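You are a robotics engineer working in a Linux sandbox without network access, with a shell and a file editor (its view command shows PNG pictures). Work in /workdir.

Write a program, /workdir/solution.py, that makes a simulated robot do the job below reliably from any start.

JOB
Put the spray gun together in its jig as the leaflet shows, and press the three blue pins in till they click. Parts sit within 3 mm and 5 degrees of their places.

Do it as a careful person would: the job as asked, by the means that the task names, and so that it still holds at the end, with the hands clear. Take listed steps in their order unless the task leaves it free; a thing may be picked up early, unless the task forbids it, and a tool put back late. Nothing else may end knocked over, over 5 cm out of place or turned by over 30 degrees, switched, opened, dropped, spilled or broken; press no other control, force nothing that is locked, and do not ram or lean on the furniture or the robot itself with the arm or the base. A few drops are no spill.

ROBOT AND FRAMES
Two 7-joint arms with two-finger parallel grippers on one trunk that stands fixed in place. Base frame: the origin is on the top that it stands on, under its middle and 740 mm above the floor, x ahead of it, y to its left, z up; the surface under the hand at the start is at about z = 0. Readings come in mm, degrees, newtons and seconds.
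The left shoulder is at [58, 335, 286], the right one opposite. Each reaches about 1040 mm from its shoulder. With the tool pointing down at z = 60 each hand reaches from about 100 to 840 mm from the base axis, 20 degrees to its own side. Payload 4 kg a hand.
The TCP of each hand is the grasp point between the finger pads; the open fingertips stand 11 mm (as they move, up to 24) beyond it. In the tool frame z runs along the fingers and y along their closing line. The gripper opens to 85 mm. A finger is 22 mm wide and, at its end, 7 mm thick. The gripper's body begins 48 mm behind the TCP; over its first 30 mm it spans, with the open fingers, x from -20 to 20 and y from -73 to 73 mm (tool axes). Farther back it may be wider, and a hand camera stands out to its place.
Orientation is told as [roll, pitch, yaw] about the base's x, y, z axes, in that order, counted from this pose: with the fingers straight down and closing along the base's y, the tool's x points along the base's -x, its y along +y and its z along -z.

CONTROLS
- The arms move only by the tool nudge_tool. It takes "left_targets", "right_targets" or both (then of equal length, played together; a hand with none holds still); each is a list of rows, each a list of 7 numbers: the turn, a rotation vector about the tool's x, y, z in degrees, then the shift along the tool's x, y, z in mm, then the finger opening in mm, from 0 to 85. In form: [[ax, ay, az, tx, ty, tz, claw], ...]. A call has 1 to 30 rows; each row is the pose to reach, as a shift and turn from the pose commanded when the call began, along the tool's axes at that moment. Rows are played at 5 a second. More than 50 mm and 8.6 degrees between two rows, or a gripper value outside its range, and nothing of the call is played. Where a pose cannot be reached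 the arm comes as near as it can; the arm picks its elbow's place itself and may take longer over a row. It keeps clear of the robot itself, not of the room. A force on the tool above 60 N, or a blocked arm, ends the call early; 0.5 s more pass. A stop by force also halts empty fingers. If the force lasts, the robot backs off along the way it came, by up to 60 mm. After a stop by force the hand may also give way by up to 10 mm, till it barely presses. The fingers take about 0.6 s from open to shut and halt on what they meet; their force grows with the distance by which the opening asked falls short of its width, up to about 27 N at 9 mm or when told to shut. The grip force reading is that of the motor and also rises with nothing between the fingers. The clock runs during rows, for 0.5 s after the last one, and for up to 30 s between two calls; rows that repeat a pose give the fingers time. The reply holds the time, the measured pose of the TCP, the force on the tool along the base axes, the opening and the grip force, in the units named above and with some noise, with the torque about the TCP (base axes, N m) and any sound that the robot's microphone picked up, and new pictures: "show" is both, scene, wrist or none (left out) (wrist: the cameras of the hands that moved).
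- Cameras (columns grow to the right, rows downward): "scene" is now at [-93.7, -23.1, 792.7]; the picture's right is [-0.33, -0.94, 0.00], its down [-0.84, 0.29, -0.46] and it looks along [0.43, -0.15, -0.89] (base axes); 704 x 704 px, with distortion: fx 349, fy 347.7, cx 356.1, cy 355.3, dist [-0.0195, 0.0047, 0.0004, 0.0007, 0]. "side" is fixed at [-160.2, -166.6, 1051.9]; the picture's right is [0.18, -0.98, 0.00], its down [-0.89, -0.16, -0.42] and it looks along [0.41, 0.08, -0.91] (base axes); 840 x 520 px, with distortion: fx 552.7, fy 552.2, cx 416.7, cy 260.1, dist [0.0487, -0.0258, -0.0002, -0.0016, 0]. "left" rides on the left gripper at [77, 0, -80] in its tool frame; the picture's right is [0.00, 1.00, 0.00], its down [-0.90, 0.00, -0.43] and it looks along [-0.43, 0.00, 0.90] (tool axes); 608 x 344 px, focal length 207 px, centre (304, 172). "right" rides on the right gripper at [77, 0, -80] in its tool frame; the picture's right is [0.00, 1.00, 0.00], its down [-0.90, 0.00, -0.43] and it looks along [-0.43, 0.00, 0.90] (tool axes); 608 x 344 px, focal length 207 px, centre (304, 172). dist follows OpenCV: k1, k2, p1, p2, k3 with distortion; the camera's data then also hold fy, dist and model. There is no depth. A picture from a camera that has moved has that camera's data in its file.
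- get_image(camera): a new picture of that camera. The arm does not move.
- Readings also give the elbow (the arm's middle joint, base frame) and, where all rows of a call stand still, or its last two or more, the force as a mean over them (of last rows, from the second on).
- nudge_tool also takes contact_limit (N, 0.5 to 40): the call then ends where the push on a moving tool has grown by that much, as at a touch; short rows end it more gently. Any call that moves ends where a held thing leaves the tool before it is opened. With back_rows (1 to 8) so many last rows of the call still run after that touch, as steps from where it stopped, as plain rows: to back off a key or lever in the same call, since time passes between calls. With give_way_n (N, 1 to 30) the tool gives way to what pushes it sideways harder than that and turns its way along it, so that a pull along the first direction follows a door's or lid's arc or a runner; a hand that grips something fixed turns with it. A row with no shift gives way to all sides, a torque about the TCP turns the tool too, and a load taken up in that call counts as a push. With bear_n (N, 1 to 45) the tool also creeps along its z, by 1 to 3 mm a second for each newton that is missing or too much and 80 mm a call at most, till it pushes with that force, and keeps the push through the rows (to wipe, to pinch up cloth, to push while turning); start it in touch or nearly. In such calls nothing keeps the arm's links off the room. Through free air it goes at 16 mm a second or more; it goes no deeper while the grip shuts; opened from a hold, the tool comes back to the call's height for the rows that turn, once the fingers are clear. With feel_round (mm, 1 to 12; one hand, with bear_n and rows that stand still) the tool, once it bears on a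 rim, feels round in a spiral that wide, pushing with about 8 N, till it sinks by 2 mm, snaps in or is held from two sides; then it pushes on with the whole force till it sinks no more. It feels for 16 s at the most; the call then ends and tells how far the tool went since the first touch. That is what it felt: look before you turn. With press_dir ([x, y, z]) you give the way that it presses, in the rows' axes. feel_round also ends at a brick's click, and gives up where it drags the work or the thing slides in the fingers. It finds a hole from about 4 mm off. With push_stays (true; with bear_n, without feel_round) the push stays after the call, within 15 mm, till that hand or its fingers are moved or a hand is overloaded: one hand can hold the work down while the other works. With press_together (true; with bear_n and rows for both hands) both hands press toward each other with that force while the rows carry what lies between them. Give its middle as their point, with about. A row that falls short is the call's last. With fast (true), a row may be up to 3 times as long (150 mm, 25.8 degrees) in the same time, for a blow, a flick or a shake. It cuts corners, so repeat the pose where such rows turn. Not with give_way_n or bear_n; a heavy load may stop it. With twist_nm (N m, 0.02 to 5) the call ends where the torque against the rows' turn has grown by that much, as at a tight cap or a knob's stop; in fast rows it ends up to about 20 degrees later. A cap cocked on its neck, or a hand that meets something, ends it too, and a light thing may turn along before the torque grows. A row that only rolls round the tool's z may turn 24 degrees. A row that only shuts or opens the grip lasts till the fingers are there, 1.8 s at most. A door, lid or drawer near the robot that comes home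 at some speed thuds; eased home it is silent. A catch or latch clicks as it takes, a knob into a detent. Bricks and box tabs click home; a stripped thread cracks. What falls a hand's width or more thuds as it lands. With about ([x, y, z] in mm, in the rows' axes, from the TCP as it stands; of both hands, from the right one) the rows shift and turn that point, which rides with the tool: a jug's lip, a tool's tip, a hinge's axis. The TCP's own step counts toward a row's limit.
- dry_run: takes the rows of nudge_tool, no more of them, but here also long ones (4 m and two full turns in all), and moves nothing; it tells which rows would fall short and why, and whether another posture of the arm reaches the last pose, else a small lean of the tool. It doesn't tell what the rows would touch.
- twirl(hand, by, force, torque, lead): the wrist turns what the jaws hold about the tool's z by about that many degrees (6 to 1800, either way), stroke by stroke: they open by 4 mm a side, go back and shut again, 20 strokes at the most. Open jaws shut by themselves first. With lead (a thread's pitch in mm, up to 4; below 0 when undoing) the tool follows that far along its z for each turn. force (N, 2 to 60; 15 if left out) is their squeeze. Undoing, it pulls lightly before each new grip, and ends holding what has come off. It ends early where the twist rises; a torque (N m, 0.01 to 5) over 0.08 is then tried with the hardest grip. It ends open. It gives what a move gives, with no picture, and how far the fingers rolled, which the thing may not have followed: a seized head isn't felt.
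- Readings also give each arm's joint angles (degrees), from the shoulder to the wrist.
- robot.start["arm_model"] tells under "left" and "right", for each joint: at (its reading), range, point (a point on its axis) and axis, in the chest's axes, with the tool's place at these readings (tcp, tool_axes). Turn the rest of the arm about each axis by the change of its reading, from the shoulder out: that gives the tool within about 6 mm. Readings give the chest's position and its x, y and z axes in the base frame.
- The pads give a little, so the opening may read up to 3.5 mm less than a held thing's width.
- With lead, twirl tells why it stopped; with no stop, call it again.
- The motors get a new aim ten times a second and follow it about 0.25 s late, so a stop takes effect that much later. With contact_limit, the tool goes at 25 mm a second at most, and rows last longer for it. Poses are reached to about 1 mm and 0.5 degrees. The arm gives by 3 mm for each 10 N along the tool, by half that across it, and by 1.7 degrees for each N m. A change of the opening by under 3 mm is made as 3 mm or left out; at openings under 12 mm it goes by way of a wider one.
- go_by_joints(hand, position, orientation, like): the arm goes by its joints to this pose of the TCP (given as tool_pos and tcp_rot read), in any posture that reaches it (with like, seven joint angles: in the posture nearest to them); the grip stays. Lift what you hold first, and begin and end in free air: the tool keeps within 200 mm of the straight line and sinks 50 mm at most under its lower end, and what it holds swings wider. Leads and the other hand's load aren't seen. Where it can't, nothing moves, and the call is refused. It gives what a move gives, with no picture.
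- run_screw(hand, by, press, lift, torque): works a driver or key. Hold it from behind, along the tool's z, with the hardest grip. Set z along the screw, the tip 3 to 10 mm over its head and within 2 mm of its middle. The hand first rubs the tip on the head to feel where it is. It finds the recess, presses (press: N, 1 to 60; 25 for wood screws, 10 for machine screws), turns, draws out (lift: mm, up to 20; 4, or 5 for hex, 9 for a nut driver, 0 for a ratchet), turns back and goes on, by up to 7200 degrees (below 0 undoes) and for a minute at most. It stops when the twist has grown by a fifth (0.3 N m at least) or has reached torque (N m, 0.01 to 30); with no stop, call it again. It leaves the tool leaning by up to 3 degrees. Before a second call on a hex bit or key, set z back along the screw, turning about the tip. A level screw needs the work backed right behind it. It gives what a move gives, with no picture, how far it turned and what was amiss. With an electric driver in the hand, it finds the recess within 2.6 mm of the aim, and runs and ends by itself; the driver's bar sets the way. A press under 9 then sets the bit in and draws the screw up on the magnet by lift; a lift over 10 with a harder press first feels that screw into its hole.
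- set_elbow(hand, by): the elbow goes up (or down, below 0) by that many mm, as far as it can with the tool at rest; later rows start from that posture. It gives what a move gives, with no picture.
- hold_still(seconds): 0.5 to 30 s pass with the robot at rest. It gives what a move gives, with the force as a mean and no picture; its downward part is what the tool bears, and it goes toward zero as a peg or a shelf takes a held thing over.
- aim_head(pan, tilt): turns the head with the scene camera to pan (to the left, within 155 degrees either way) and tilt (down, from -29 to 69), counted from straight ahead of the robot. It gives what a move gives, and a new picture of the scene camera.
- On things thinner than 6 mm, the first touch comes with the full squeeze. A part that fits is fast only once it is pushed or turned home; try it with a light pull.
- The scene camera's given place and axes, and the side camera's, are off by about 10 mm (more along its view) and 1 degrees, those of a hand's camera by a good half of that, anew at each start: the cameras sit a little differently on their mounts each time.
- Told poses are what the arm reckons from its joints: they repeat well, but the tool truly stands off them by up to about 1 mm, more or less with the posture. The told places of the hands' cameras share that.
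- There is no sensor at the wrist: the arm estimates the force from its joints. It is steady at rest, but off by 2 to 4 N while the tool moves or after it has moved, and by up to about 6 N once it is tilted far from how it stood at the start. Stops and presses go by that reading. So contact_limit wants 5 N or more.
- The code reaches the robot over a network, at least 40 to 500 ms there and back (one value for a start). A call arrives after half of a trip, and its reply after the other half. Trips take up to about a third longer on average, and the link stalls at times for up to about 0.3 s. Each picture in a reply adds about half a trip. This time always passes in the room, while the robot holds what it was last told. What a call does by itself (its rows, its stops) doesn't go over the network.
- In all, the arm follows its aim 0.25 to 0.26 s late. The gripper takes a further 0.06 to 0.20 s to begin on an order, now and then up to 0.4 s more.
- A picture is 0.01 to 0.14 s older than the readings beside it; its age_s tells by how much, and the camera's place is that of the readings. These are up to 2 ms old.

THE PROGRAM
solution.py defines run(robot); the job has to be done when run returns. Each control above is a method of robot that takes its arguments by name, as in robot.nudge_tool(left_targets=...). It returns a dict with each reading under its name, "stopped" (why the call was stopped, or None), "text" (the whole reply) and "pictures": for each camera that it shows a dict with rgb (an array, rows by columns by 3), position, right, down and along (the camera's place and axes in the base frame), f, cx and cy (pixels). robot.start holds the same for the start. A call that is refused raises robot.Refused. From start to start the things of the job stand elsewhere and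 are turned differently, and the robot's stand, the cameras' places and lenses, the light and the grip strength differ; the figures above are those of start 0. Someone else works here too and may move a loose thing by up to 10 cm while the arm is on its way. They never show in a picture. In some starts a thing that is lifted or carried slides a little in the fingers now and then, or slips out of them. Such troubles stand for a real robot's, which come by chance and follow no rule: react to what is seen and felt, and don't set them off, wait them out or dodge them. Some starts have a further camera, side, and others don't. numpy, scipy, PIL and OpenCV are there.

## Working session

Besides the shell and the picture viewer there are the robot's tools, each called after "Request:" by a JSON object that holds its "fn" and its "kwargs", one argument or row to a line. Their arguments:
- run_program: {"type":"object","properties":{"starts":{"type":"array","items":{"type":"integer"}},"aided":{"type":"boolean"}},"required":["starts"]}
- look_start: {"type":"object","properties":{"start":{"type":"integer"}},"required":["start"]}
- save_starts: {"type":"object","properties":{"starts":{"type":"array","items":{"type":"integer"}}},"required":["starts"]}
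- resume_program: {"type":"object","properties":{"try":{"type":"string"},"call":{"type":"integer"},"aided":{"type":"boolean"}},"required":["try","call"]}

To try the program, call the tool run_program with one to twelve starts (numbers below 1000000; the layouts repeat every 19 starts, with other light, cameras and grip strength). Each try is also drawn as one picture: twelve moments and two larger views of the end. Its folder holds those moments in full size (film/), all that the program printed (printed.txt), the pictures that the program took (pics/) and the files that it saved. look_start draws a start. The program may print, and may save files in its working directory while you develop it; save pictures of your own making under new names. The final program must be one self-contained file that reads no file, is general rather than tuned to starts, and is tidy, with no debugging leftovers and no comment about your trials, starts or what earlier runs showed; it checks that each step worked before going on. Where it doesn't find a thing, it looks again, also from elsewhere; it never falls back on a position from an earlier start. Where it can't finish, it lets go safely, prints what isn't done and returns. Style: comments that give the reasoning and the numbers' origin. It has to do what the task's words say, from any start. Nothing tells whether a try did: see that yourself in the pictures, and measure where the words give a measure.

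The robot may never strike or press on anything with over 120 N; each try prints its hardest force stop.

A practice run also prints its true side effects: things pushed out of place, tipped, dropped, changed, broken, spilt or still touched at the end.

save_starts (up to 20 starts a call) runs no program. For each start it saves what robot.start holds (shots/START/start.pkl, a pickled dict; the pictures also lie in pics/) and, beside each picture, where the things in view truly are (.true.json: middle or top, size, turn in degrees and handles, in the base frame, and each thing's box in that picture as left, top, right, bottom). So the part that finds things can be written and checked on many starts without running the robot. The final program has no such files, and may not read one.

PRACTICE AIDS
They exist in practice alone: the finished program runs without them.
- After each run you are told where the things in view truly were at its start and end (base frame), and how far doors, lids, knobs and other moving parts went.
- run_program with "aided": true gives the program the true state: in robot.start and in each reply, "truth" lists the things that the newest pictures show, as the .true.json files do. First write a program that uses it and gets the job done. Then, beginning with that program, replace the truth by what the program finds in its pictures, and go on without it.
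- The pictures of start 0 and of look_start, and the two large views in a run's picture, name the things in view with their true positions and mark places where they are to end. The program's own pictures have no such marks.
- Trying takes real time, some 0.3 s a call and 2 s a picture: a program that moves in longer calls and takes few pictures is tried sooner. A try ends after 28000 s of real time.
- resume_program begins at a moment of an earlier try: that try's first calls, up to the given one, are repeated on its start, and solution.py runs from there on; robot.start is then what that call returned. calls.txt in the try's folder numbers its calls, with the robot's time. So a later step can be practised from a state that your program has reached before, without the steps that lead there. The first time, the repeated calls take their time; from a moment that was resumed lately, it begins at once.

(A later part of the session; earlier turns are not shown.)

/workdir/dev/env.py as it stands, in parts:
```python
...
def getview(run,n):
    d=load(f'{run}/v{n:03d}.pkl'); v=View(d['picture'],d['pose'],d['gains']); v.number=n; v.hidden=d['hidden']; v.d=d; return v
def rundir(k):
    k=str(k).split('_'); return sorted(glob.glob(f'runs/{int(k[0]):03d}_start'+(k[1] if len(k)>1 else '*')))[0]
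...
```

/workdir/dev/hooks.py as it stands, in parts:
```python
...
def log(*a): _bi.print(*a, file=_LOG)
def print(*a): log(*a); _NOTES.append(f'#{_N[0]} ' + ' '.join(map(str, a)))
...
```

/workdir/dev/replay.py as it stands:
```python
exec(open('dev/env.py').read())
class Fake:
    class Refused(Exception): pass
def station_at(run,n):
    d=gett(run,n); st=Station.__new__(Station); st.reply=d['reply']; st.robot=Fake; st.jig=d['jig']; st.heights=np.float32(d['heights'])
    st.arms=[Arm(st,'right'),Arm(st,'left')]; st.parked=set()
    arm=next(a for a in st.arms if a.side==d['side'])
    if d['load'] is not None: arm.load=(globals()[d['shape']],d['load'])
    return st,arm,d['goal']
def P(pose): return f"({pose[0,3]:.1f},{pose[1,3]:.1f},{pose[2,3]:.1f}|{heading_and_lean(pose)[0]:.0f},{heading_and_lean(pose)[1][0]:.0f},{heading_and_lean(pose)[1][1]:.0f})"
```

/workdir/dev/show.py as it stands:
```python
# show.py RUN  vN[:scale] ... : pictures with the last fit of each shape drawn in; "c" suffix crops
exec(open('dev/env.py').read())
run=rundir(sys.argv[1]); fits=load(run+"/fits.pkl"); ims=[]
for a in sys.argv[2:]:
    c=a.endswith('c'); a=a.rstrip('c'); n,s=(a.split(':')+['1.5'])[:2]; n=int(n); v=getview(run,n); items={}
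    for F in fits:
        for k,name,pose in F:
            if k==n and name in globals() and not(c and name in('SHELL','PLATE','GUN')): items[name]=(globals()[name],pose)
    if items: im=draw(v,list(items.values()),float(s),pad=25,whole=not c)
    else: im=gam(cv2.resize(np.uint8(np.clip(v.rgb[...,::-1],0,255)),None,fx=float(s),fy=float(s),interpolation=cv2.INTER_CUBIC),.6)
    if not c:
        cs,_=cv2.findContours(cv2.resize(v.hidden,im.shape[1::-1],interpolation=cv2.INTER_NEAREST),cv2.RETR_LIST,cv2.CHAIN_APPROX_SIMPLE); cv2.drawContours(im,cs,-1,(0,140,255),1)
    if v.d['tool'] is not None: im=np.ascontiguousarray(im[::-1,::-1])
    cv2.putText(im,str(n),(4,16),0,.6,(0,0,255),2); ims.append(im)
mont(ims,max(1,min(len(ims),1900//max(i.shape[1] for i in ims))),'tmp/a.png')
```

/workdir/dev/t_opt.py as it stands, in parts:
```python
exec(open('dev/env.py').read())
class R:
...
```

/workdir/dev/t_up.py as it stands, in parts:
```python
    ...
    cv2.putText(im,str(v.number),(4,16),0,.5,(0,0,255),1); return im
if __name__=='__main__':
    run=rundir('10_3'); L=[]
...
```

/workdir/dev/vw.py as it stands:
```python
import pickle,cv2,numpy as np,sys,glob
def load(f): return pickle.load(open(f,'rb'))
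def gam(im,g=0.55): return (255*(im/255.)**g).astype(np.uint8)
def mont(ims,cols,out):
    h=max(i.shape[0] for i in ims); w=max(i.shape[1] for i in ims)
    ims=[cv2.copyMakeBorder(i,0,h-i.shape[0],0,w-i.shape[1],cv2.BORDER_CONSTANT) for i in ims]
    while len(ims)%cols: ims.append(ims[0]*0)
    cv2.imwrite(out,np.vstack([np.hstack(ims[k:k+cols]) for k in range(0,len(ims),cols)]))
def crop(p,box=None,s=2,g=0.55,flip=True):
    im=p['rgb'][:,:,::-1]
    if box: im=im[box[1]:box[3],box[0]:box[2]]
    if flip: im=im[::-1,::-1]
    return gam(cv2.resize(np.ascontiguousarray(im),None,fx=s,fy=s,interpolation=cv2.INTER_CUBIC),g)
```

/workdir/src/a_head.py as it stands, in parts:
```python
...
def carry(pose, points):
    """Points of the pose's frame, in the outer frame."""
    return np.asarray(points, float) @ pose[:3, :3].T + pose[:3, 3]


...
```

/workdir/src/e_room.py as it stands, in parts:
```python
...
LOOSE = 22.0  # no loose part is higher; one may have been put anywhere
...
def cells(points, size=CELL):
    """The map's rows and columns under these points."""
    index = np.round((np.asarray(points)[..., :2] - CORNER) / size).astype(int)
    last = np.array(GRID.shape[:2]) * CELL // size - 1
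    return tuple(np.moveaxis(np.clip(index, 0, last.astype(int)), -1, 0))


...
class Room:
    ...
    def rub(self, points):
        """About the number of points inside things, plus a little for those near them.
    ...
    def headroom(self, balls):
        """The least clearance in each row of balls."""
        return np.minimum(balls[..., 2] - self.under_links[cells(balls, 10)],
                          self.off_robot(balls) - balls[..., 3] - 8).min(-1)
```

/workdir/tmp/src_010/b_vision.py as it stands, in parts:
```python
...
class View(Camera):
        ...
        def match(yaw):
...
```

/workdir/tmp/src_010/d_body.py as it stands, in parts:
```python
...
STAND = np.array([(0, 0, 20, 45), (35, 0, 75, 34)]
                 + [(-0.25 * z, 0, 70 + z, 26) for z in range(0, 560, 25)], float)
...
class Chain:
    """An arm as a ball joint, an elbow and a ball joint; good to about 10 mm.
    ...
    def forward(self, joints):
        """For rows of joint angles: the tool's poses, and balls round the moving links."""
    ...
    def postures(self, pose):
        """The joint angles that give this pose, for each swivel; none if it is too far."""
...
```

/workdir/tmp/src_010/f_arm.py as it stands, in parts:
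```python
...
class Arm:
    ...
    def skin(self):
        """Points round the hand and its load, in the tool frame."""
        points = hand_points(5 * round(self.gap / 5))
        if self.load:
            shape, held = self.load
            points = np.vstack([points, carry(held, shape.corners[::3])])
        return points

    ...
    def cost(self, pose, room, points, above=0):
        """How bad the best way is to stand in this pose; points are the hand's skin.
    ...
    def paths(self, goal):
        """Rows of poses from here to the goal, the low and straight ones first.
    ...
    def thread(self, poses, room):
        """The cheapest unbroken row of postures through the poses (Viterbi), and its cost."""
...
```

```bash
cd /workdir && awk '/#4[0-9] /{f=1} /#70 /{f=0} f' runs/012_start13/log.txt | cut -c1-150 | grep -v "^    fit.*PLATE" | grep -v "fit.* 0\.[0-3]./" | tail -32; python3 dev/show.py 12_13 62:1.5 66:1.5 2>&1 | tail -1; ls runs/012_start13/v0[56]*
```

```text
  #109 377s l go (196.0,-63.7,153.8|150,0,25) q[50,27,-47,122,64,46,-112]  
    fit v110 TRIGGER [  7.    2.1   4.  -12.9  -0.4   2.8] 0.40/131
  #111 390s l go (181.4,376.0,269.9|156,0,9) q[-120,48,-148,133,25,82,-14]  
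  #112 395s l go (172.9,640.3,339.4|160,0,0) q[-134,27,-94,96,27,87,58]  
    options (265.1,-145.9,0.0|[0. 0. 0.]) 120 lD5:5.5 rD2:5.6 lD0:5.6 lD4:6.6
  #119 412s l go (202.9,250.9,239.0|156,0,12) q[-76,37,-146,139,31,68,-60]  
  #120 419s l go (234.9,-181.3,126.8|150,-0,25) q[61,38,-32,102,60,46,-99]  
    fit v121 TRIGGER [ 1.1  4.2 -1.1  5.  -4.8 -0.4] 0.48/86
    fit v121 TRIGGER [-0.4  4.6 -1.2  5.1 -4.7 -0.3] 0.48/86
    fit v121 TRIGGER [-2.1  6.  -8.9  5.6 -6.  -2.5] 0.47/87
    options (180.0,-73.7,-5.4|[ 0.1 -7.7 89.5]) 0 rF6:inf rF7:inf rF8:inf rF9:inf
Setback: no hand can take the trigger as it lies.
===== trigger at call 121
    options (180.0,-73.7,-5.4|[ 0.1 -7.7 89.5]) 120 lD4:5.1 lD0:5.2 lD5:5.4 lD1:7.1
  #122 425s l go (202.2,-58.4,126.6|150,-0,25) q[67,25,-23,126,64,34,-112]  
    fit v123 TRIGGER [-4.  -1.8  8.5 18.4  4.  -1.6] 0.42/142
    fit v123 TRIGGER [-0.6 -1.8  7.4 12.4  1.3 -0.7] 0.41/165
  #124 439s l go (402.3,439.0,259.4|156,-0,10) q[-81,16,-71,110,12,57,31]  
  #125 442s l go (172.6,640.3,340.2|160,-0,0) q[-136,21,-88,96,21,84,66]  
    options (265.1,-145.9,0.0|[0. 0. 0.]) 120 lD5:5.5 rD2:5.6 lD0:5.6 lD4:6.6
  #132 460s l go (202.1,250.9,239.2|155,-0,12) q[-76,37,-146,139,31,68,-60]  
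  #133 467s l go (235.4,-181.0,127.2|150,0,25) q[61,38,-32,102,61,46,-100]  
    fit v134 TRIGGER [ 0.3  5.3 -2.7  4.8 -4.3 -0.1] 0.44/89
    fit v134 TRIGGER [-0.2  5.4 -2.1  5.7 -3.1  0.7] 0.46/87
    fit v134 TRIGGER [-2.3  5.8 -8.2  5.2 -6.1 -2.6] 0.45/87
    fit v134 TRIGGER [ 1.7  3.8 -3.1 10.7 -4.2 -0.6] 0.40/97
    fit v134 TRIGGER [-2.2  5.6 -4.7 15.3 -4.  -3. ] 0.42/109
    options (180.4,-73.2,-4.9|[ 2.1 -7.  90.6]) 0 rF6:inf rF7:inf rF8:inf rF9:inf
Setback: no hand can take the trigger as it lies.
  #135 478s l go (195.8,338.1,261.3|156,-0,9) q[-106,45,-149,135,26,78,-30]  
  #136 483s l go (172.7,640.5,340.1|160,0,0) q[-134,27,-95,96,27,87,58]  
Not done: trigger, spring, valve, cover, pin 1, pin 2, pin 3
runs/012_start13/v050.pkl
runs/012_start13/v052.pkl
runs/012_start13/v060.pkl
runs/012_start13/v062.pkl
runs/012_start13/v066.pkl
runs/012_start13/v068.pkl
```

```bash
cd /workdir && cat > dev/lg.py <<'E'
# lg.py RUN from to [min share]: compact log between two call numbers
import sys,re,glob
k=sys.argv[1].split('_'); run=sorted(glob.glob(f'/workdir/runs/{int(k[0]):03d}_start'+(k[1] if len(k)>1 else '*')))[0]
a,b=int(sys.argv[2]),int(sys.argv[3]); least=float(sys.argv[4]) if len(sys.argv)>4 else 0.42; n=0
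for l in open(run+'/log.txt'):
    m=re.match(r'\s+#(\d+) ',l)
    if m: n=int(m[1])
    m=re.match(r'\s+(fit|blob) v(\d+)',l)
    if m: n=int(m[2])
    if a<=n<=b:
        if l.startswith('    fit') and ('PLATE' in l or float(l.split()[-1].split('/')[0])<least): continue
        print(re.sub(r'\s+',' ',l.strip()).replace('-0.','0.').replace('-0,','0,').replace('-0)','0)')[:140])
E
python3 dev/lg.py 12_13 48 66
```

```text
fit v48 CATCH [ 0.5 0.1 0. 0. 0. 1. ] 0.98/65
sits safety catch True
===== trigger at call 48
options (246.8,31.0,0.0|[ 0. 0. -88.5]) 120 lD0:1.0 lD3:3.1 lD2:3.4 lD1:3.9
#49 197s l go (223.3,47.3,126.7|30,0,25) q[36,25,-3,121,-30,48,135]
fit v50 TRIGGER [ 0.4 0.7 0.1 0. 0. 0.6] 0.97/135
fit v50 TRIGGER [ 1.1 0.8 1.3 -1.9 2.5 0.7] 0.97/135
options (247.9,31.8,0.1|[ 0. 0. -87.9]) 0 lD0:1.0 lD3:3.1 lD2:3.4 lD1:3.8
#51 207s l go (217.3,33.9,72.5|176,0,0) q[98,34,51,127,-44,39,-12]
fit v52 TRIGGER [ 0.9 0.2 0. 0. 0. 0.1] 0.83/161
fit v52 TRIGGER [ 1.5 0.4 0.8 2.4 0.1 0.1] 0.84/164
#53 212s l nu (218.7,34.3,28.1|176,0,0) gap 24.3 F[1, -1, -1]
#54 213s l nu (218.8,34.2,28.2|176,0,0) gap 12.5 F[1, -1, -1]
#55 216s l nu (218.8,34.2,75.9|176,0,0) gap 12.5 F[0, 0, -1] off[-1.2 0. 0.7]
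TRUTH trigger [195, 31, 58, -89, 0]
#56 218s l go (259.6,-114.9,74.7|174,-1,0) q[87,43,34,96,-30,50,-34] stopped (left hand): the held thing left the tool; the commanded pose i
TRUTH trigger [232, -78, 9, -179, 90]
TRAVEL FAILED 55 (277.2,-196.5,76.1|174,0,0) a move ended early: stopped (left hand): the held thing left the tool; the commanded pose is no
Setback: a move ended early: stopped (left hand): the held thing left the tool; the commanded pose is now the measured one.
#57 220s l nu (259.0,-113.8,74.6|174,-1,0) gap 6.1 F[-2, 0, 0]
#58 223s l nu (258.9,-114.4,119.4|174,0,0) gap 85.1 F[-1, -2, 0]
===== trigger at call 58
#59 226s l go (225.1,-182.1,136.9|150,0,25) q[105,35,33,103,0,30,-50]
sits trigger False
options (237.5,-64.5,0.0|[0. 0. 0.]) 120 lD3:3.3 lD1:3.4 lD2:3.5 lD0:5.2
#61 229s l go (207.3,-99.4,127.2|150,0,25) q[113,30,39,120,3,20,-53]
fit v62 TRIGGER [ 2.1 1.1 3.9 -13.2 0.5 1.1] 0.51/134
fit v62 TRIGGER [ 4.9 1.1 4.7 -10.7 -3.3 0.3] 0.54/136
fit v62 TRIGGER [ 0.3 0.9 5.9 -9. 0.5 0.5] 0.51/148
fit v62 TRIGGER [-1.9 1.3 4.7 -4.5 0.7 -2.7] 0.48/161
options (182.7,-80.9,4.0|[-10.7 10.2 92.1]) 0 lF39:55.6 lF40:58.1 lF44:58.6 rF39:58.6
#63 239s l go (230.1,-89.9,114.0|114,-4,27) q[56,26,-22,128,89,16,-92]
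#64 245s l go (264.2,-76.7,94.6|60,-8,29) q[8,48,-59,122,63,17,11]
#65 251s l go (299.0,-62.7,75.1|6,-14,31) q[9,58,-51,95,11,49,120]
Setback: the trigger isn't where it was.
===== trigger at call 66
options (182.7,-80.9,4.0|[-10.7 10.2 92.1]) 120 lD1:2.9 lD3:3.1 lD2:3.4 lD4:5.0
```

View /workdir/tmp/a.png

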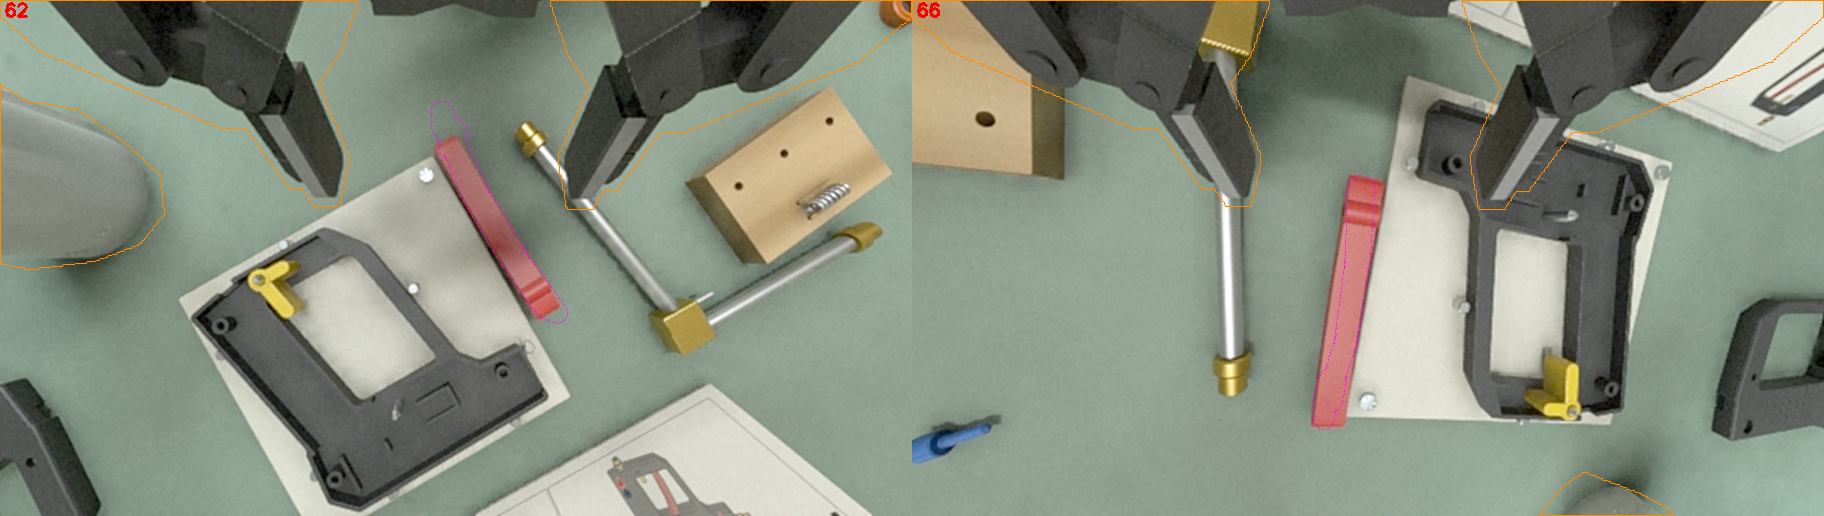

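```bash
cd /workdir && python3 dev/lg.py 12_14 233 237 | head -16; python3 dev/lg.py 12_17 176 190 | head -34; python3 dev/show.py 12_14 235:1.2; cp tmp/a.png tmp/b.png; python3 dev/show.py 12_17 181:1.2 183:1.2; python3 -c "
import cv2,numpy as np
a=cv2.imread('tmp/a.png');b=cv2.imread('tmp/b.png');cv2.imwrite('tmp/a.png',np.hstack([b,a[:,a.shape[1]//2:]]))"
```

```text
#233 643s l go (557.9,68.6,113.5|90,0,25) q[15,42,0,90,-34,48,99]
#234 644s l go (557.9,68.2,64.2|90,0,25) q[13,46,-2,91,-36,42,102]
fit v235 PIN [0.3 0.1 0. 0. -3.1] 1.00/37
fit v235 PIN [0.6 0.2 0. 0.1] 1.00/38
fit v235 PIN [ 0.5 0.2 0. 0. 0. 0.2] 0.80/20
options (573.4,33.5,5.7|[ 0. 0. -162.1]) 0 rF2:inf rF3:inf rF4:inf rF5:inf
Setback: no hand can take the pin 3 as it lies.
===== pin 3 at call 235
options (573.4,33.5,5.7|[ 0. 0. -162.1]) 120 rF2:inf rF3:inf rF4:inf rF5:inf
#236 647s l go (561.0,64.0,64.0|90,0,25) q[14,47,-2,90,-35,42,102]
fit v237 PIN [0.3 0. 0. 0.2 -2.9] 1.00/38
fit v237 PIN [0.6 0.1 0. 0.3] 1.00/38
fit v237 PIN [0. 0.3 0. 0. 0. 0.2] 0.90/20
options (573.3,33.6,5.7|[ 0. 0. -161.7]) 0 rF2:inf rF3:inf rF4:inf rF5:inf
Setback: no hand can take the pin 3 as it lies.
===== pin 3 at call 237
#176 581s l go (409.5,252.3,70.5|37,0,0) q[11,29,-1,122,1,30,130]
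fit v177 PIN [ 1.2 0.7 0. -1.2 -3.8] 0.64/36
fit v177 PIN [ 0.9 0.4 0. -1.6] 0.67/33
#178 586s l nu (411.2,252.3,35.9|36,0,0) gap 26.4 F[0, 2, 3] TOUCH
Setback: the fingers met something on their way to the pin 3.
#179 587s l nu (410.3,252.2,36.1|35,0,0) gap 32.4 F[0, 1, 2]
#180 590s l nu (410.6,252.8,81.1|36,0,0) gap 85.2 F[1, 2, -1]
===== pin 3 at call 180
options (414.2,255.4,5.7|[ 0. 0. -144.7]) 120 lF3:14.2 lF2:16.2 lF9:16.2 lF4:16.2
#181 593s l go (421.1,277.8,63.8|60,0,25) q[-8,39,0,109,-26,50,148]
fit v182 PIN [ 0.3 0. 0. -1.9 -3.3] 1.00/36
fit v182 PIN [ 0.1 0.2 0. -2. ] 1.00/36
fit v182 PIN [ 0.2 0.1 0. 0. 0. 0. ] 0.74/19
options (413.6,254.9,5.7|[ 0. 0. -143.]) 0 lF3:14.3 lF2:16.3 lF4:16.3 lF9:16.5
#183 601s l go (413.4,260.5,68.1|165,0,8) q[38,30,37,130,-50,24,55]
#184 605s l go (410.2,252.1,70.6|217,0,0) q[48,37,50,123,-45,41,-4]
fit v185 PIN [ 0.2 0.1 0. -1.1 -6. ] 0.70/33
fit v185 PIN [ 0.3 0. 0. -1.1] 0.70/33
#186 608s l nu (410.6,254.0,74.7|216,0,0) gap 26.0 F[-1, 2, 11] TOUCH
Setback: the fingers met something on their way to the pin 3.
#187 609s l nu (410.7,253.9,74.7|216,0,0) gap 31.6 F[0, -1, -2]
#188 612s l nu (409.7,253.5,115.5|216,0,0) gap 85.2 F[1, 0, -1]
===== pin 3 at call 188
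options (414.0,254.8,5.7|[ 0. 0. -144.1]) 120 lF2:16.2 lF3:16.2 lF4:16.2 lF9:16.2
#189 617s l go (386.0,217.4,64.0|240,0,25) q[81,46,59,127,-29,29,-65]
fit v190 PIN [0. 0.1 0. 0.4 -4.5] 1.00/36
fit v190 PIN [0.1 0.2 0. 0.3] 1.00/36
fit v190 PIN [ 0.1 0.2 0. 0. 0. 0.1] 0.89/19
options (413.8,255.1,5.7|[ 0. 0. -143.7]) 0 lF12:21.3 rF12:21.9 lF6:30.9 lF11:31.0Traceback (most recent call last):
  File "/workdir/dev/show.py", line 5, in <module>
    c=a.endswith('c'); a=a.rstrip('c'); n,s=(a.split(':')+['1.5'])[:2]; n=int(n); v=getview(run,n); items={}
                                                                                    ~~~~~~~^^^^^^^
  File "<string>", line 22, in getview
  File "/workdir/dev/vw.py", line 2, in load
    def load(f): return pickle.load(open(f,'rb'))
                                    ~~~~^^^^^^^^
FileNotFoundError: [Errno 2] No such file or directory: 'runs/012_start17/v181.pkl'
```

View /workdir/tmp/a.png

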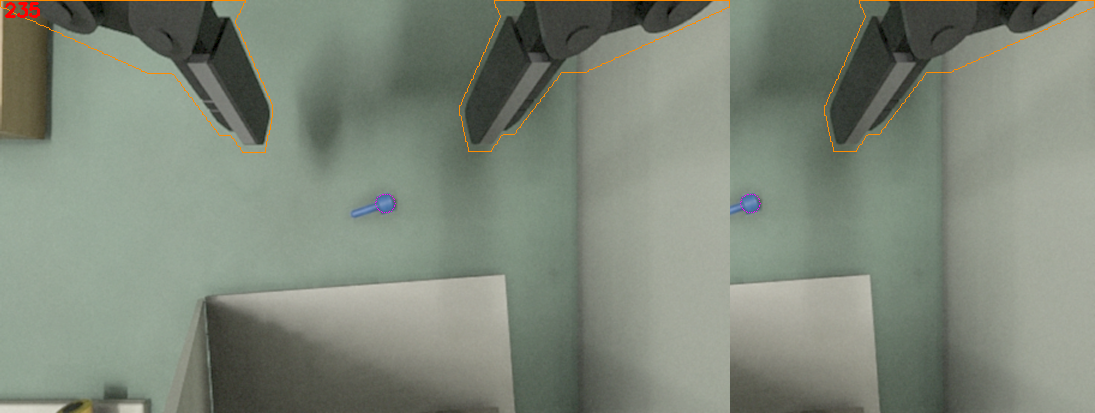

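```bash
cd /workdir && cat > dev/t_m.py <<'E'
exec(open('dev/env.py').read())
def crop(run,n,x,y,r=130,s=3):
    run=rundir(run); k=max(int(f[-10:-7]) for f in glob.glob(run+'/[tx]???.pkl.gz') if int(f[-10:-7])<=n)
    h=np.float32(pickle.load(gzip.open(glob.glob(run+f'/[tx]{k:03d}.pkl.gz')[0]))['heights']); i,j=cells(np.array([x,y,0.])); q=r//2
    h=h[i-q:i+q+1,j-q:j+q+1][::-1,::-1]
    im=cv2.applyColorMap(np.uint8(np.clip(np.sqrt(h/300)*255,0,255)),cv2.COLORMAP_TURBO); im[h==0]=(40,40,40)
    im=cv2.resize(im,None,fx=s,fy=s,interpolation=cv2.INTER_NEAREST); cv2.drawMarker(im,(q*s+1,q*s+1),(255,255,255),cv2.MARKER_CROSS,9)
    for a in range(5,2*q,15):
        for b in range(5,2*q,15):
            if h[a,b]>0: cv2.putText(im,str(int(h[a,b])),(b*s-8,a*s),0,.33,(255,255,255),1)
    return im
if __name__=='__main__':
    ims=[crop('12_14',236,561,30),crop('12_17',183,414,255)]
    for n in (182,185):
        v=getview(rundir('12_17'),n); ims.append(gam(np.uint8(np.clip(v.rgb[::-1,::-1,::-1],0,255)),.6))
    mont(ims,2,'tmp/a.png')
E
python3 dev/t_m.py; grep -n "TRUTH" runs/012_start17/log.txt | grep -v "pin" | tail -3
```

```text
153:      TRUTH gun cover [365, -198, 27, -90, 0]
219:      TRUTH trigger spring [419, -180, 20, -90, 1]
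303:      TRUTH gun valve [350, -178, 20, -90, 0]
```

View /workdir/tmp/a.png

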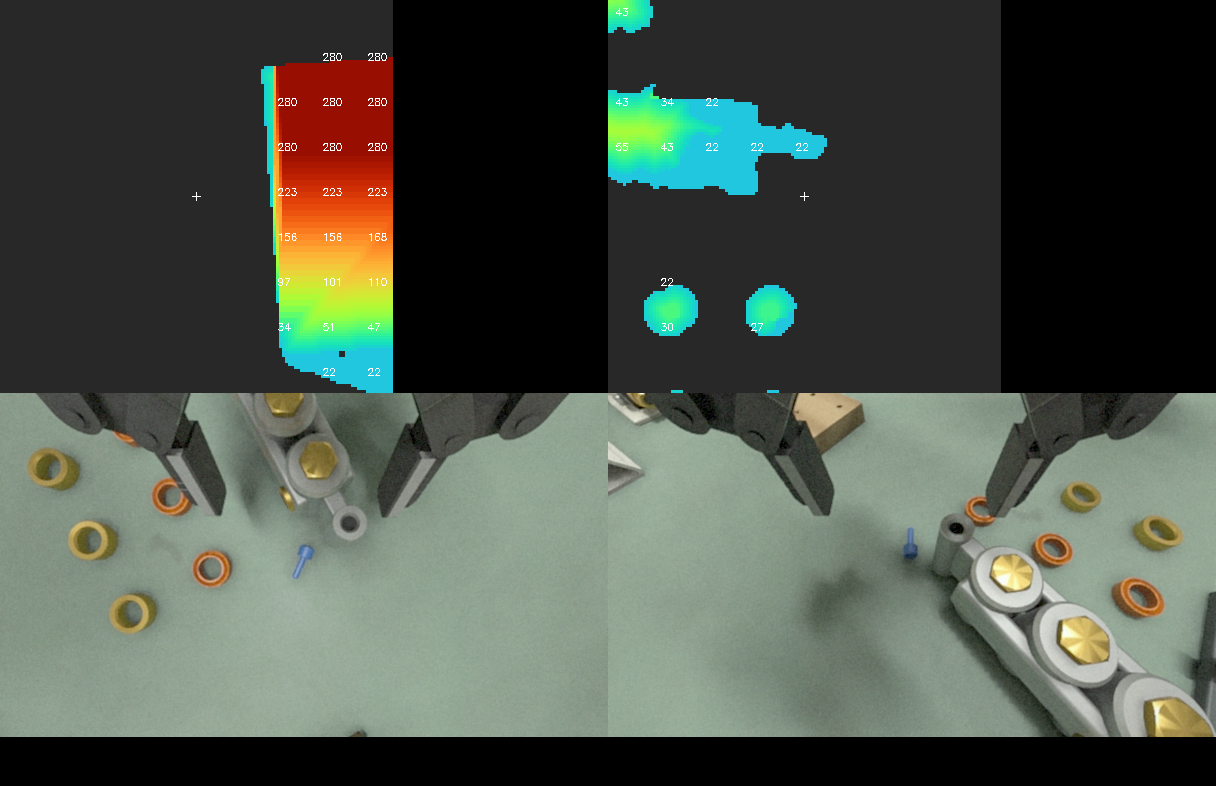

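```bash
cd /workdir && python3 dev/lg.py 12_11 164 184 .0 | grep -v "options\|=====" | cut -c1-105; echo; python3 dev/lg.py 12_6 190 202 .0 | grep -v "options\|=====" | cut -c1-105
```

```text
fit v164 PIN [-1.2 0. 0.5 0. -2. 0. ] 0.33/24
#165 496s r nu (310.8,-188.8,65.7|130,0,-30) gap 11.5 F[-2, 3, 0] off[ 0.2 0.6 -1.6] TOUCH
TRUTH push pin [300, -177, 43, -83, 11]
#166 498s r nu (310.5,-189.2,85.4|130,0,-30) gap 11.5 F[-1, 1, -1] off[0. 0.1 -1.8]
fit v167 PIN [-1.2 0. 0.5 0. -1.9 0. ] 0.36/25
#168 502s r nu (308.8,-186.9,63.8|130,0,-30) gap 11.5 F[0, 2, 1] off[ 0.3 0.4 -1.5] TOUCH
TRUTH push pin [298, -175, 41, -83, 11]
#169 503s r nu (308.8,-186.8,63.8|130,0,-30) gap 17.5 F[0, 3, 0] off[-1.8 1.5 4.4]
TRUTH push pin [294, -172, 37, -135, 64]
#170 506s r nu (314.4,-193.6,106.2|130,1,-30) gap 85.2 F[-2, 2, -2]
blob v171 (297.9,-175.2,50.7|[ 68.9 69.5 -68.9]) moved [-1.9 0.5] 0.62
sits pin 3 True
#172 510s r go (299.6,-175.3,102.3|140,0,0) q[55,19,28,133,-17,31,-54]
#173 512s r nu (300.3,-176.7,82.7|140,0,0) gap 0.0 F[-2, 1, 0]
#174 516s r nu (300.9,-175.8,68.7|140,0,0) gap 0.0 F[-2, 1, 3] TOUCH
TRUTH push pin [422, -25, 26, -142, 0]
#175 519s r nu (300.5,-175.4,68.7|140,0,0) gap 0.0 F[-2, 2, 4] TOUCH
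#176 522s r nu (297.6,-176.6,96.6|140,0,0) gap 85.2 F[-1, 1, 0]
Setback: pin 3 doesn't click in.
#177 526s r go (282.2,-145.7,95.7|120,0,25) q[105,42,64,127,-20,41,-90]
blob v178 (290.4,-169.3,50.2|[ 69. 69.5 -69. ]) moved [-7.2 6.7] 0.43
sits pin 3 False
#179 529s r go (282.3,-145.8,95.6|120,0,25) q[90,32,39,127,5,38,-119]
fit v180 PIN [-1. 0.7 0. 2.3 6.9] 0.91/32
fit v180 PIN [-1. 0.8 0. 2. ] 0.88/34
#181 533s r go (270.0,-151.2,102.4|139,0,41) q[105,37,35,132,28,38,-139]
fit v182 PIN [ 0.1 0.2 0. 0.4 12.1] 0.93/29
#183 538s r nu (281.8,-161.1,62.7|139,0,35) gap 26.0 F[-2, 1, 3]
#184 540s r nu (281.8,-161.0,62.7|139,0,35) gap 11.5 F[-2, 2, 3]

fit v190 PIN [-1.5 0. 0.7 0. -2.6 0. ] 0.22/27
#191 550s r nu (310.8,-189.1,64.9|130,0,-30) gap 11.6 F[-1, -1, 2] off[0.7 0.1 -1.7] TOUCH
TRUTH push pin [300, -176, 43, -85, 12]
#192 552s r nu (310.4,-189.2,85.2|130,0,-30) gap 11.6 F[1, 0, -3] off[0.3 0.5 -1.6]
TRUTH push pin [300, -176, 63, -85, 12]
fit v193 PIN [-1.6 0. 0.7 0. -2.7 0. ] 0.22/27
#194 555s r nu (307.4,-187.5,63.5|129,0,-30) gap 11.6 F[0, -1, 0] off[ 0.2 0.1 -1.6] TOUCH
TRUTH push pin [297, -175, 41, -85, 12]
#195 557s r nu (307.4,-187.4,63.5|129,0,-30) gap 18.1 F[0, -1, 0]
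TRUTH push pin [244, -131, 5, 137, 83]
#196 560s r nu (313.4,-194.2,106.4|129,0,-30) gap 85.3 F[-2, 2, 1]
TRUTH push pin [244, -131, 5, 145, 78]
blob v197 (276.6,-171.1,50.6|[ 69.3 69.2 -69.3]) moved [-22.6 4.8] 0.32
sits pin 3 False
Setback: the pin 3 doesn't seem to sit right.
#198 565s r go (282.1,-146.0,95.5|120,0,25) q[106,42,65,127,-22,42,-88]
blob v199 (298.4,-177.2,50.8|[ 69.5 69.2 -69.5]) moved [0. 0.] 0.0
sits pin 3 False
#200 568s r go (282.1,-145.6,95.5|120,0,25) q[90,32,39,127,6,39,-119]
fit v201 PIN [ 0.3 0.3 0. 1.9 -2.6] 0.93/30
fit v201 PIN [ 0.7 0.4 0. 1.2] 0.90/31
fit v201 PIN [0.2 0.1 0. 0. 0. 0.2] 0.52/21
#202 574s r go (256.0,-134.9,79.2|146,0,-2) q[45,21,2,135,-6,24,-72]
```

```bash
cd /workdir && python3 dev/lg.py 12_10 97 99 | cut -c1-110; python3 dev/lg.py 12_10 141 144 | cut -c1-110; python3 dev/lg.py 12_17 196 198 | cut -c1-110; python3 dev/lg.py 12_12 200 201 | cut -c1-110;  python3 dev/lg.py 12_12 215 216 | cut -c1-110; python3 dev/lg.py 12_9 63 67 | grep TRUTH
```

```text
#97 265s r go (481.9,-76.1,59.4|116,0,60) q[59,66,2,75,46,84,-147]
fit v98 PIN [0.4 0.1 0. 0.3 -4.4] 0.85/34
fit v98 PIN [0.4 0.1 0. 0.4] 0.86/35
#99 270s r nu (488.5,-90.5,27.0|116,0,60) gap 25.9 F[-1, 0, 2] TOUCH
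Setback: the fingers met something on their way to the pin 1.
#141 378s r go (318.7,-161.9,128.4|99,0,7) q[-10,66,-99,122,64,92,167] off[ 0.7 0.2 0.4]
TRUTH push pin [319, -165, 100, -148, 47]
REFUSED go_by_joints [ 346. -192. 130.] [ 76. 58. 98. 126. -62. 81. -34.] go_by_joints was refused: it found n
#142 380s r nu (346.5,-191.9,129.2|97,0,-4) gap 11.5 F[-2, -1, 1] off[ 0.4 0.1 0.6]
TRUTH push pin [346, -189, 101, -146, 35]
REFUSED go_by_joints [ 374. -221. 131.] [ 57. 45. 82. 125. -61. 74. -28.] go_by_joints was refused: it found n
#143 381s r nu (373.8,-221.0,130.9|95,0,-15) gap 11.5 F[-2, -2, 1] off[ 0.7 0.1 0.9]
TRUTH push pin [373, -213, 104, -145, 24]
REFUSED go_by_joints [ 402. -250. 132.] [ 35. 41. 67. 121. -62. 77. -21.] go_by_joints was refused: it found n
#144 382s r nu (374.9,-222.2,130.9|94,0,-16) gap 11.5 F[-1, -2, 1] off[ 0.7 0.3 0.8]
TRAVEL FAILED 140 (429.1,-279.9,83.4|90,0,-38) a move ended early: out of reach
Setback: a move ended early: out of reach.
#196 636s l nu (390.1,237.6,75.3|37,0,-30) gap 4.8 F[1, 3, -2] off[0.6 0.2 0.2]
TRUTH push pin [403, 247, 54, 123, 90]
REFUSED go_by_joints [331. 200. 75.] [ 11. 53. -70. 137. 76. 81. 2.] go_by_joints was refused: it found no way
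#197 639s l nu (330.9,200.8,75.0|42,0,-30) gap 4.8 F[3, 3, 0] off[0.1 0.3 0.3]
TRUTH push pin [343, 211, 53, 128, 90]
REFUSED go_by_joints [327. 162. 75.] [ 20. 47. -59. 130. 70. 74. 4.] go_by_joints was refused: it found no way
#198 640s l nu (330.0,197.6,76.0|42,0,-30) gap 4.8 F[2, 3, 0] off[ 0.4 -1. 0. ]
TRUTH push pin [342, 207, 54, 129, 90]
TRAVEL FAILED 196 (452.2,46.5,75.3|60,0,-30) a move ended early: out of reach
Setback: a move ended early: out of reach.
REFUSED go_by_joints [325. 162. 76.] [ 35. 36. -35. 133. 67. 54. 14.] go_by_joints was refused: it found no wa
#200 634s l go (673.7,-189.6,88.9|120,0,55) q[33,59,2,79,-112,26,131]
fit v201 PIN [ 0.7 0.3 0. 2. 0.6] 0.88/26
fit v201 PIN [ 0.8 0.6 0. 4.1] 0.84/25
fit v201 PIN [ 0.7 -1.2 0. 0. 0. 0.4] 0.55/20
options (721.2,-251.1,7.4|[ 10.7 7.3 -111. ]) 0 rF2:inf rF3:inf rF4:inf rF5:inf
Setback: no hand can take the pin 3 as it lies.
===== pin 3 at call 201
options (721.2,-251.1,7.4|[ 10.7 7.3 -111. ]) 120 rF2:inf rF3:inf rF4:inf rF5:inf
#215 682s r nu (765.0,-171.1,71.8|-30,0,-15) gap 85.1 F[1, -1, -1]
TRUTH push pin [779, -179, 6, 57, 90]
fit v216 PIN [ 0. 0.4 0. 2.2 -4.4] 0.96/27
fit v216 PIN [0.1 0.4 0. 2.3] 0.96/28
fit v216 PIN [ 0.2 0.1 0. 0. 0. 0.5] 0.93/27
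options (768.0,-172.0,5.7|[ 0. 0. -30.7]) 0 rD0:2.7 rD1:4.3 lD0:6.4 lD1:8.1
TRAVEL FAILED 216 (745.5,-158.6,58.7|149,0,60) the arm finds no free way
Setback: the arm finds no free way.
===== pin 3 at call 216
options (768.0,-172.0,5.7|[ 0. 0. -30.7]) 120 rD1:4.3 lD0:6.4 rD0:6.7 lD1:8.1
```

```bash
cd /workdir && cat > dev/t_ref.py <<'E'
exec(open('dev/env.py').read())
import re
S=load('shots/0/start.pkl'); CH={s[0]:Chain(S,s) for s in('left','right')}
rows=[]
for f in sorted(glob.glob('runs/01[0-9]_*/log.txt')):
    q={}; last=None; L=open(f).read().split('\n')
    for i,l in enumerate(L):
        m=re.match(r'\s+#(\d+) \S+ (\w) go .* q\[(.*?)\]',l)
        if m:
            new=np.array(m[3].split(','),float)
            if m[2] in q: rows.append((0,f[5:16],int(m[1]),m[2],q[m[2]],new))
            q[m[2]]=new; last=m[2]; n=int(m[1])
        m=re.match(r'\s+REFUSED go_by_joints \[(.*?)\] \[(.*?)\] (.*)',l)
        if m:
            side=next((re.match(r'\s+#\d+ \S+ (\w) ',k)[1] for k in L[i:] if re.match(r'\s+#\d+ \S+ (\w) ',k)),last)
            if side in q: rows.append((1,f[5:16],n,side,q[side],np.array(m[2].split(),float)))
def feats(side,a,b):
    c=CH[side]; J=a+np.linspace(0,1,15)[:,None]*(b-a); poses,balls=c.forward(J)
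    d=(np.linalg.norm(balls[:,:,None,:3]-STAND[None,None,:,:3],axis=3)-balls[:,:,None,3]-STAND[:,3])
    t,k,s=np.unravel_index(d.argmin(),d.shape)
    return d.min(),d[-1].min(),balls[t,k,:3],k,(balls[:,8:,2]-balls[:,8:,3]).min(),J[:,3].max()
F=[(r,feats(*r[3:])) for r in rows]
print(sum(r[0] for r in rows),len(rows))
seen=set()
for r,f in F:
    if r[0] and (r[1],r[2]) not in seen or (not r[0] and f[0]<15):
        seen.add((r[1],r[2])); print('REF' if r[0] else 'ok ',r[1][1:3]+r[1][9:],r[2],r[3],r[4].astype(int),r[5].astype(int),'stand %.0f end %.0f'%f[:2],f[2].astype(int),f[3])
E
python3 dev/t_ref.py | sed 's/  */ /g; s/\[ /[/g' | cut -c1-130 | head -50
```

```text
66 1366
REF 110/ 108 r [57 44 -31 134 103 60 -163] [37 41 -31 123 76 61 23] stand 102 end 233 [114 -31 296] 15
REF 110/ 153 r [20 60 -13 97 -42 67 152] [16 31 39 120 -34 69 -4] stand 234 end 270 [342 -11 114] 19
REF 111/ 96 r [79 66 3 75 34 90 -153] [25 31 -39 120 63 58 43] stand 123 end 270 [114 -47 414] 6
REF 111/ 126 r [43 65 -14 82 -32 78 146] [11 33 37 116 -52 65 -31] stand 152 end 270 [238 96 108] 19
REF 112/ 87 r [3 55 -28 112 -6 61 148] [-4 38 -16 122 -64 31 -40] stand 229 end 270 [294 -153 125] 19
REF 112/ 144 r [82 64 43 126 -127 90 156] [64 28 43 136 -45 45 -6] stand 111 end 216 [99 -49 424] 6
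REF 112/ 149 r [117 42 50 135 -130 35 118] [64 28 43 136 -45 45 -6] stand 27 end 216 [-67 -79 598] 8
REF 114/ 208 r [61 18 26 142 -92 29 132] [29 41 48 125 -50 68 5] stand 200 end 269 [251 -80 225] 19
REF 114/ 241 r [39 52 25 114 16 58 -149] [84 40 32 126 16 43 41] stand 146 end 146 [84 -94 567] 7
REF 115/ 172 l [51 20 27 130 -45 18 55] [72 40 16 117 -113 29 -46] stand 190 end 190 [122 136 527] 6
REF 1210 106 r [57 60 2 79 43 77 -144] [48 38 -16 123 72 51 26] stand 214 end 230 [159 -177 391] 4
REF 1210 124 r [14 64 -36 115 -35 40 146] [50 17 0 138 -79 15 110] stand 106 end 176 [213 -2 112] 19
REF 1210 129 r [25 23 -26 138 -83 16 133] [8 39 33 118 -58 60 -24] stand 162 end 270 [222 -39 216] 19
REF 1210 141 r [-10 66 -99 122 64 92 167] [76 58 98 126 -62 81 -34] stand 147 end 147 [124 -70 453] 6
REF 1211 190 r [-12 39 -15 120 -26 50 -30] [87 53 54 122 -35 87 -151] stand 105 end 105 [75 -36 507] 7
REF 1211 219 r [73 61 35 115 -34 82 -157] [17 33 18 124 -42 53 -16] stand 112 end 270 [176 -115 120] 19
ok 1214 90 l [76 61 20 31 -25 71 -154] [130 42 138 127 -35 84 -109] stand -0 end 41 [-68 48 570] 8
REF 1214 168 r [58 46 16 108 28 64 -150] [12 30 -40 123 51 65 23] stand 223 end 270 [140 -201 431] 4
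REF 1214 173 r [30 12 3 140 47 17 -85] [17 37 -34 125 57 59 15] stand 270 end 270 [59 -330 285] 0
REF 1214 195 r [-17 69 52 116 -69 107 -168] [-53 37 17 120 -24 57 -2] stand 270 end 270 [59 -330 285] 0
REF 1215 117 r [12 53 -24 116 -35 47 149] [-6 35 36 119 -50 72 -15] stand 177 end 270 [275 -60 126] 19
REF 1215 151 r [99 59 24 110 45 51 -152] [3 26 22 122 -16 64 1] stand 32 end 270 [10 -18 475] 7
REF 1216 149 r [-19 19 27 143 -80 39 144] [22 37 34 122 -66 56 -29] stand 270 end 270 [59 -330 285] 0
REF 1216 171 r [-42 18 0 143 -80 30 143] [14 41 31 122 -70 63 -19] stand 270 end 270 [59 -330 285] 0
REF 1217 192 l [95 72 92 140 -82 48 -170] [11 53 -70 137 76 81 2] stand 32 end 222 [29 -18 399] 7
REF 126/ 137 l [37 47 -61 125 50 60 152] [59 21 -27 127 33 46 -140] stand 74 end 128 [143 45 167] 19
REF 126/ 187 r [79 37 32 136 -100 50 156] [28 37 34 124 -48 60 -7] stand 91 end 270 [173 11 168] 19
REF 126/ 214 r [21 54 -25 112 -40 46 147] [-1 38 0 121 -35 54 -20] stand 149 end 270 [253 4 128] 19
REF 127/ 160 l [82 41 45 94 -38 53 -139] [102 50 41 105 -100 11 -115] stand 38 end 38 [-7 14 556] 8
ok 128/ 217 l [-13 47 -98 125 49 72 104] [104 57 123 131 -45 89 -111] stand 10 end 10 [-25 -12 515] 8
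ok 128/ 218 l [104 57 123 131 -45 89 -111] [6 17 98 99 -17 84 -66] stand 10 end 270 [-25 -12 515] 8
REF 129/ 162 r [25 14 -4 139 -56 14 88] [0 36 35 126 -67 56 -24] stand 270 end 270 [59 -330 285] 0
```

```bash
cd /workdir && cat > dev/t_way2.py <<'E'
exec(open('dev/replay.py').read())
def gett(run,n): return pickle.load(gzip.open(glob.glob(f'{run}/[xt]{n:03d}.pkl.gz')[0]))
def explain(st,arm,goal):
    room=st.room(arm,LOOSE); skin=arm.skin()
    print(arm.side,P(arm.pose),arm.joints,'->',P(goal),'goal cost %.1f plain %.1f rub %.1f'%(arm.cost(goal,room,skin),arm.cost(goal,st.room(arm),skin),room.rub(carry(goal,skin))))
    po=arm.chain.postures(goal)
    if len(po):
        b=arm.chain.forward(po)[1]
        print('  headroom',room.headroom(b[:,3:]).astype(int),'\n  slack',np.minimum(po-arm.chain.low,arm.chain.high-po).min(1).astype(int))
    for poses in arm.paths(goal):
        rubs=np.array([room.rub(carry(p,skin)) for p in poses]); extra=rubs.max()-max(rubs[0],rubs[-1])+rubs[1:-1].mean()
        print(f' {len(poses)}:{extra:.0f},{arm.thread(poses,room)[1]:.0f}',end='')
    print()
if __name__=='__main__':
    for a in sys.argv[1:]:
        r,n=a.split(':'); explain(*station_at(rundir(r),int(n)))
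E
python3 dev/t_way2.py 11_4:15 12_12:216 12_10:140 12_17:196 | sed 's/  */ /g'; python3 -c "
import pickle;print(pickle.load(open('shots/0/start.pkl','rb'))['arm_model']['right']['range'])"
```

```text
right (151.9,187.5,73.0|-60,-0,25) [ 48.2 43. -30.5 107.1 3.2 18.3 48.5] -> (138.6,189.2,73.3|-60,-0,25) goal cost 0.2 plain 0.2 rub 0.0
 headroom [-80 -74 -60 -32 7 42 42 42 42 42 42 42 43 43 43 44 44] 
 slack [21 31 36 36 36 36 36 36 36 36 36 36 36 36 36 36 36]
 4:0,1 21:0,inf 4:0,1 21:0,inf 4:0,1 21:0,inf 6:0,1 23:0,inf 6:0,1 23:0,inf 6:0,1 23:1,inf 10:0,1 27:0,inf 10:0,1 27:0,inf 10:0,1 27:0,inf 14:0,1 31:0,inf 14:0,1 31:0,inf 14:0,1 31:4,inf
right (765.0,-171.1,71.8|-30,0,-15) [ 12.8 62.9 -12.8 48.4 25.8 61.2 121.3] -> (749.6,-196.1,64.1|210,0,25) goal cost 0.7 plain 0.7 rub 0.0
 headroom [ 45 44 44 44 43 43 43 43 43 43 43 -1567 -1635 -1670 -1697 -1710 -1732] 
 slack [39 46 53 60 64 68 69 69 69 69 69 68 64 60 56 51 46]
 8:0,5 15:0,inf 8:0,5 15:0,inf 8:0,inf 15:0,inf 10:0,inf 17:0,inf 10:0,inf 17:0,inf 10:0,inf 17:0,inf 14:0,inf 21:0,inf 14:0,inf 21:0,inf 14:0,inf 21:0,inf 18:0,inf 25:0,inf 18:0,inf 25:0,inf 18:0,inf 25:0,inf
right (236.1,-74.0,75.0|105,-0,41) [ 41.7 63.5 -57.6 101. 51.2 95. 162. ] -> (429.1,-279.9,83.4|90,0,-38) goal cost 0.2 plain 0.2 rub 0.0
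 headroom [45 44 43 43 43 42 42 42 42 42 42 42 43 43 43 44 45] 
 slack [-3 5 14 24 28 28 28 28 28 28 28 28 28 28 28 28 28]
 8:0,87 21:0,inf 8:0,88 21:0,inf 8:0,inf 21:0,inf 10:0,89 23:0,inf 10:0,90 23:0,192 10:0,88 23:0,inf 14:0,95 27:0,204 14:0,96 27:0,203 14:0,96 27:0,208 18:0,113 31:0,214 18:0,113 31:0,213 18:0,115 31:0,220
left (390.1,237.6,75.3|37,-0,-30) [ 93.4 70.9 92.9 139.5 -80.8 47.6 -169.6] -> (452.2,46.5,75.3|60,0,-30) goal cost 0.4 plain 0.4 rub 0.0
 headroom [45 44 44 43 43 43 43 42 42 42 43 43 43 43 44 44 35] 
 slack [ 2 10 17 25 32 39 46 51 55 55 55 55 55 55 55 50 44]
 6:0,83 20:1,inf 6:0,84 20:1,inf 6:0,80 20:0,inf 8:0,85 22:0,inf 8:0,85 22:0,inf 8:0,85 22:0,inf 12:0,85 26:0,171 12:0,85 26:0,171 12:0,85 26:0,inf 16:0,86 30:0,inf 16:0,86 30:0,inf 16:0,86 30:0,190
[[-175.0, 175.0], [-126.0, 126.0], [-175.0, 175.0], [2.0, 145.0], [-175.0, 175.0], [-117.0, 117.0], [-175.0, 175.0]]
```

```bash
cd /workdir && sed -i "s/glob.glob(f'{run}\/\[xt\]{n:03d}.pkl.gz')\[0\]/sorted(glob.glob(f'{run}\/[xt]{n:03d}.pkl.gz'))[-1]/" dev/t_way2.py && python3 dev/t_way2.py 11_4:15 12_12:216 | sed 's/  */ /g'
```

```text
right (151.9,187.5,73.0|-60,-0,25) [ 48.2 43. -30.5 107.1 3.2 18.3 48.5] -> (114.0,224.5,79.4|176,0,0) goal cost 16.5 plain 16.5 rub 7.1
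 headroom [-55 -64 -71 -65 -32 2 2 2 2 2 2 2 2 2 2 2 2] 
 slack [27 34 40 46 52 56 60 62 63 62 60 56 52 46 40 34 27]
 8:3,7 15:0,inf 8:3,7 15:0,inf 8:63,7 15:14,inf 10:2,inf 17:0,inf 10:2,inf 17:0,inf 10:57,inf 17:13,inf 14:5,inf 21:2,inf 14:5,inf 21:2,inf 14:54,inf 21:15,inf 18:32,inf 25:20,inf 18:32,inf 25:20,inf 18:64,inf 25:34,inf
right (765.0,-171.1,71.8|-30,0,-15) [ 12.8 62.9 -12.8 48.4 25.8 61.2 121.3] -> (745.5,-158.6,58.7|149,0,60) goal cost 1.3 plain 1.3 rub 0.0
 headroom [ 37 37 37 37 37 37 37 37 37 37 37 37 37 37 15 -14 -50] 
 slack [35 40 45 50 49 40 36 34 34 35 37 39 36 29 23 17 13]
 11:0,inf 12:0,inf 11:0,inf 12:0,inf 11:0,inf 12:0,inf 13:0,inf 14:0,inf 13:0,inf 14:0,inf 13:0,inf 14:0,inf 17:0,inf 18:0,inf 17:0,inf 18:0,inf 17:0,inf 18:0,inf 21:0,inf 22:0,inf 21:0,inf 22:0,inf 21:0,inf 22:0,inf
```

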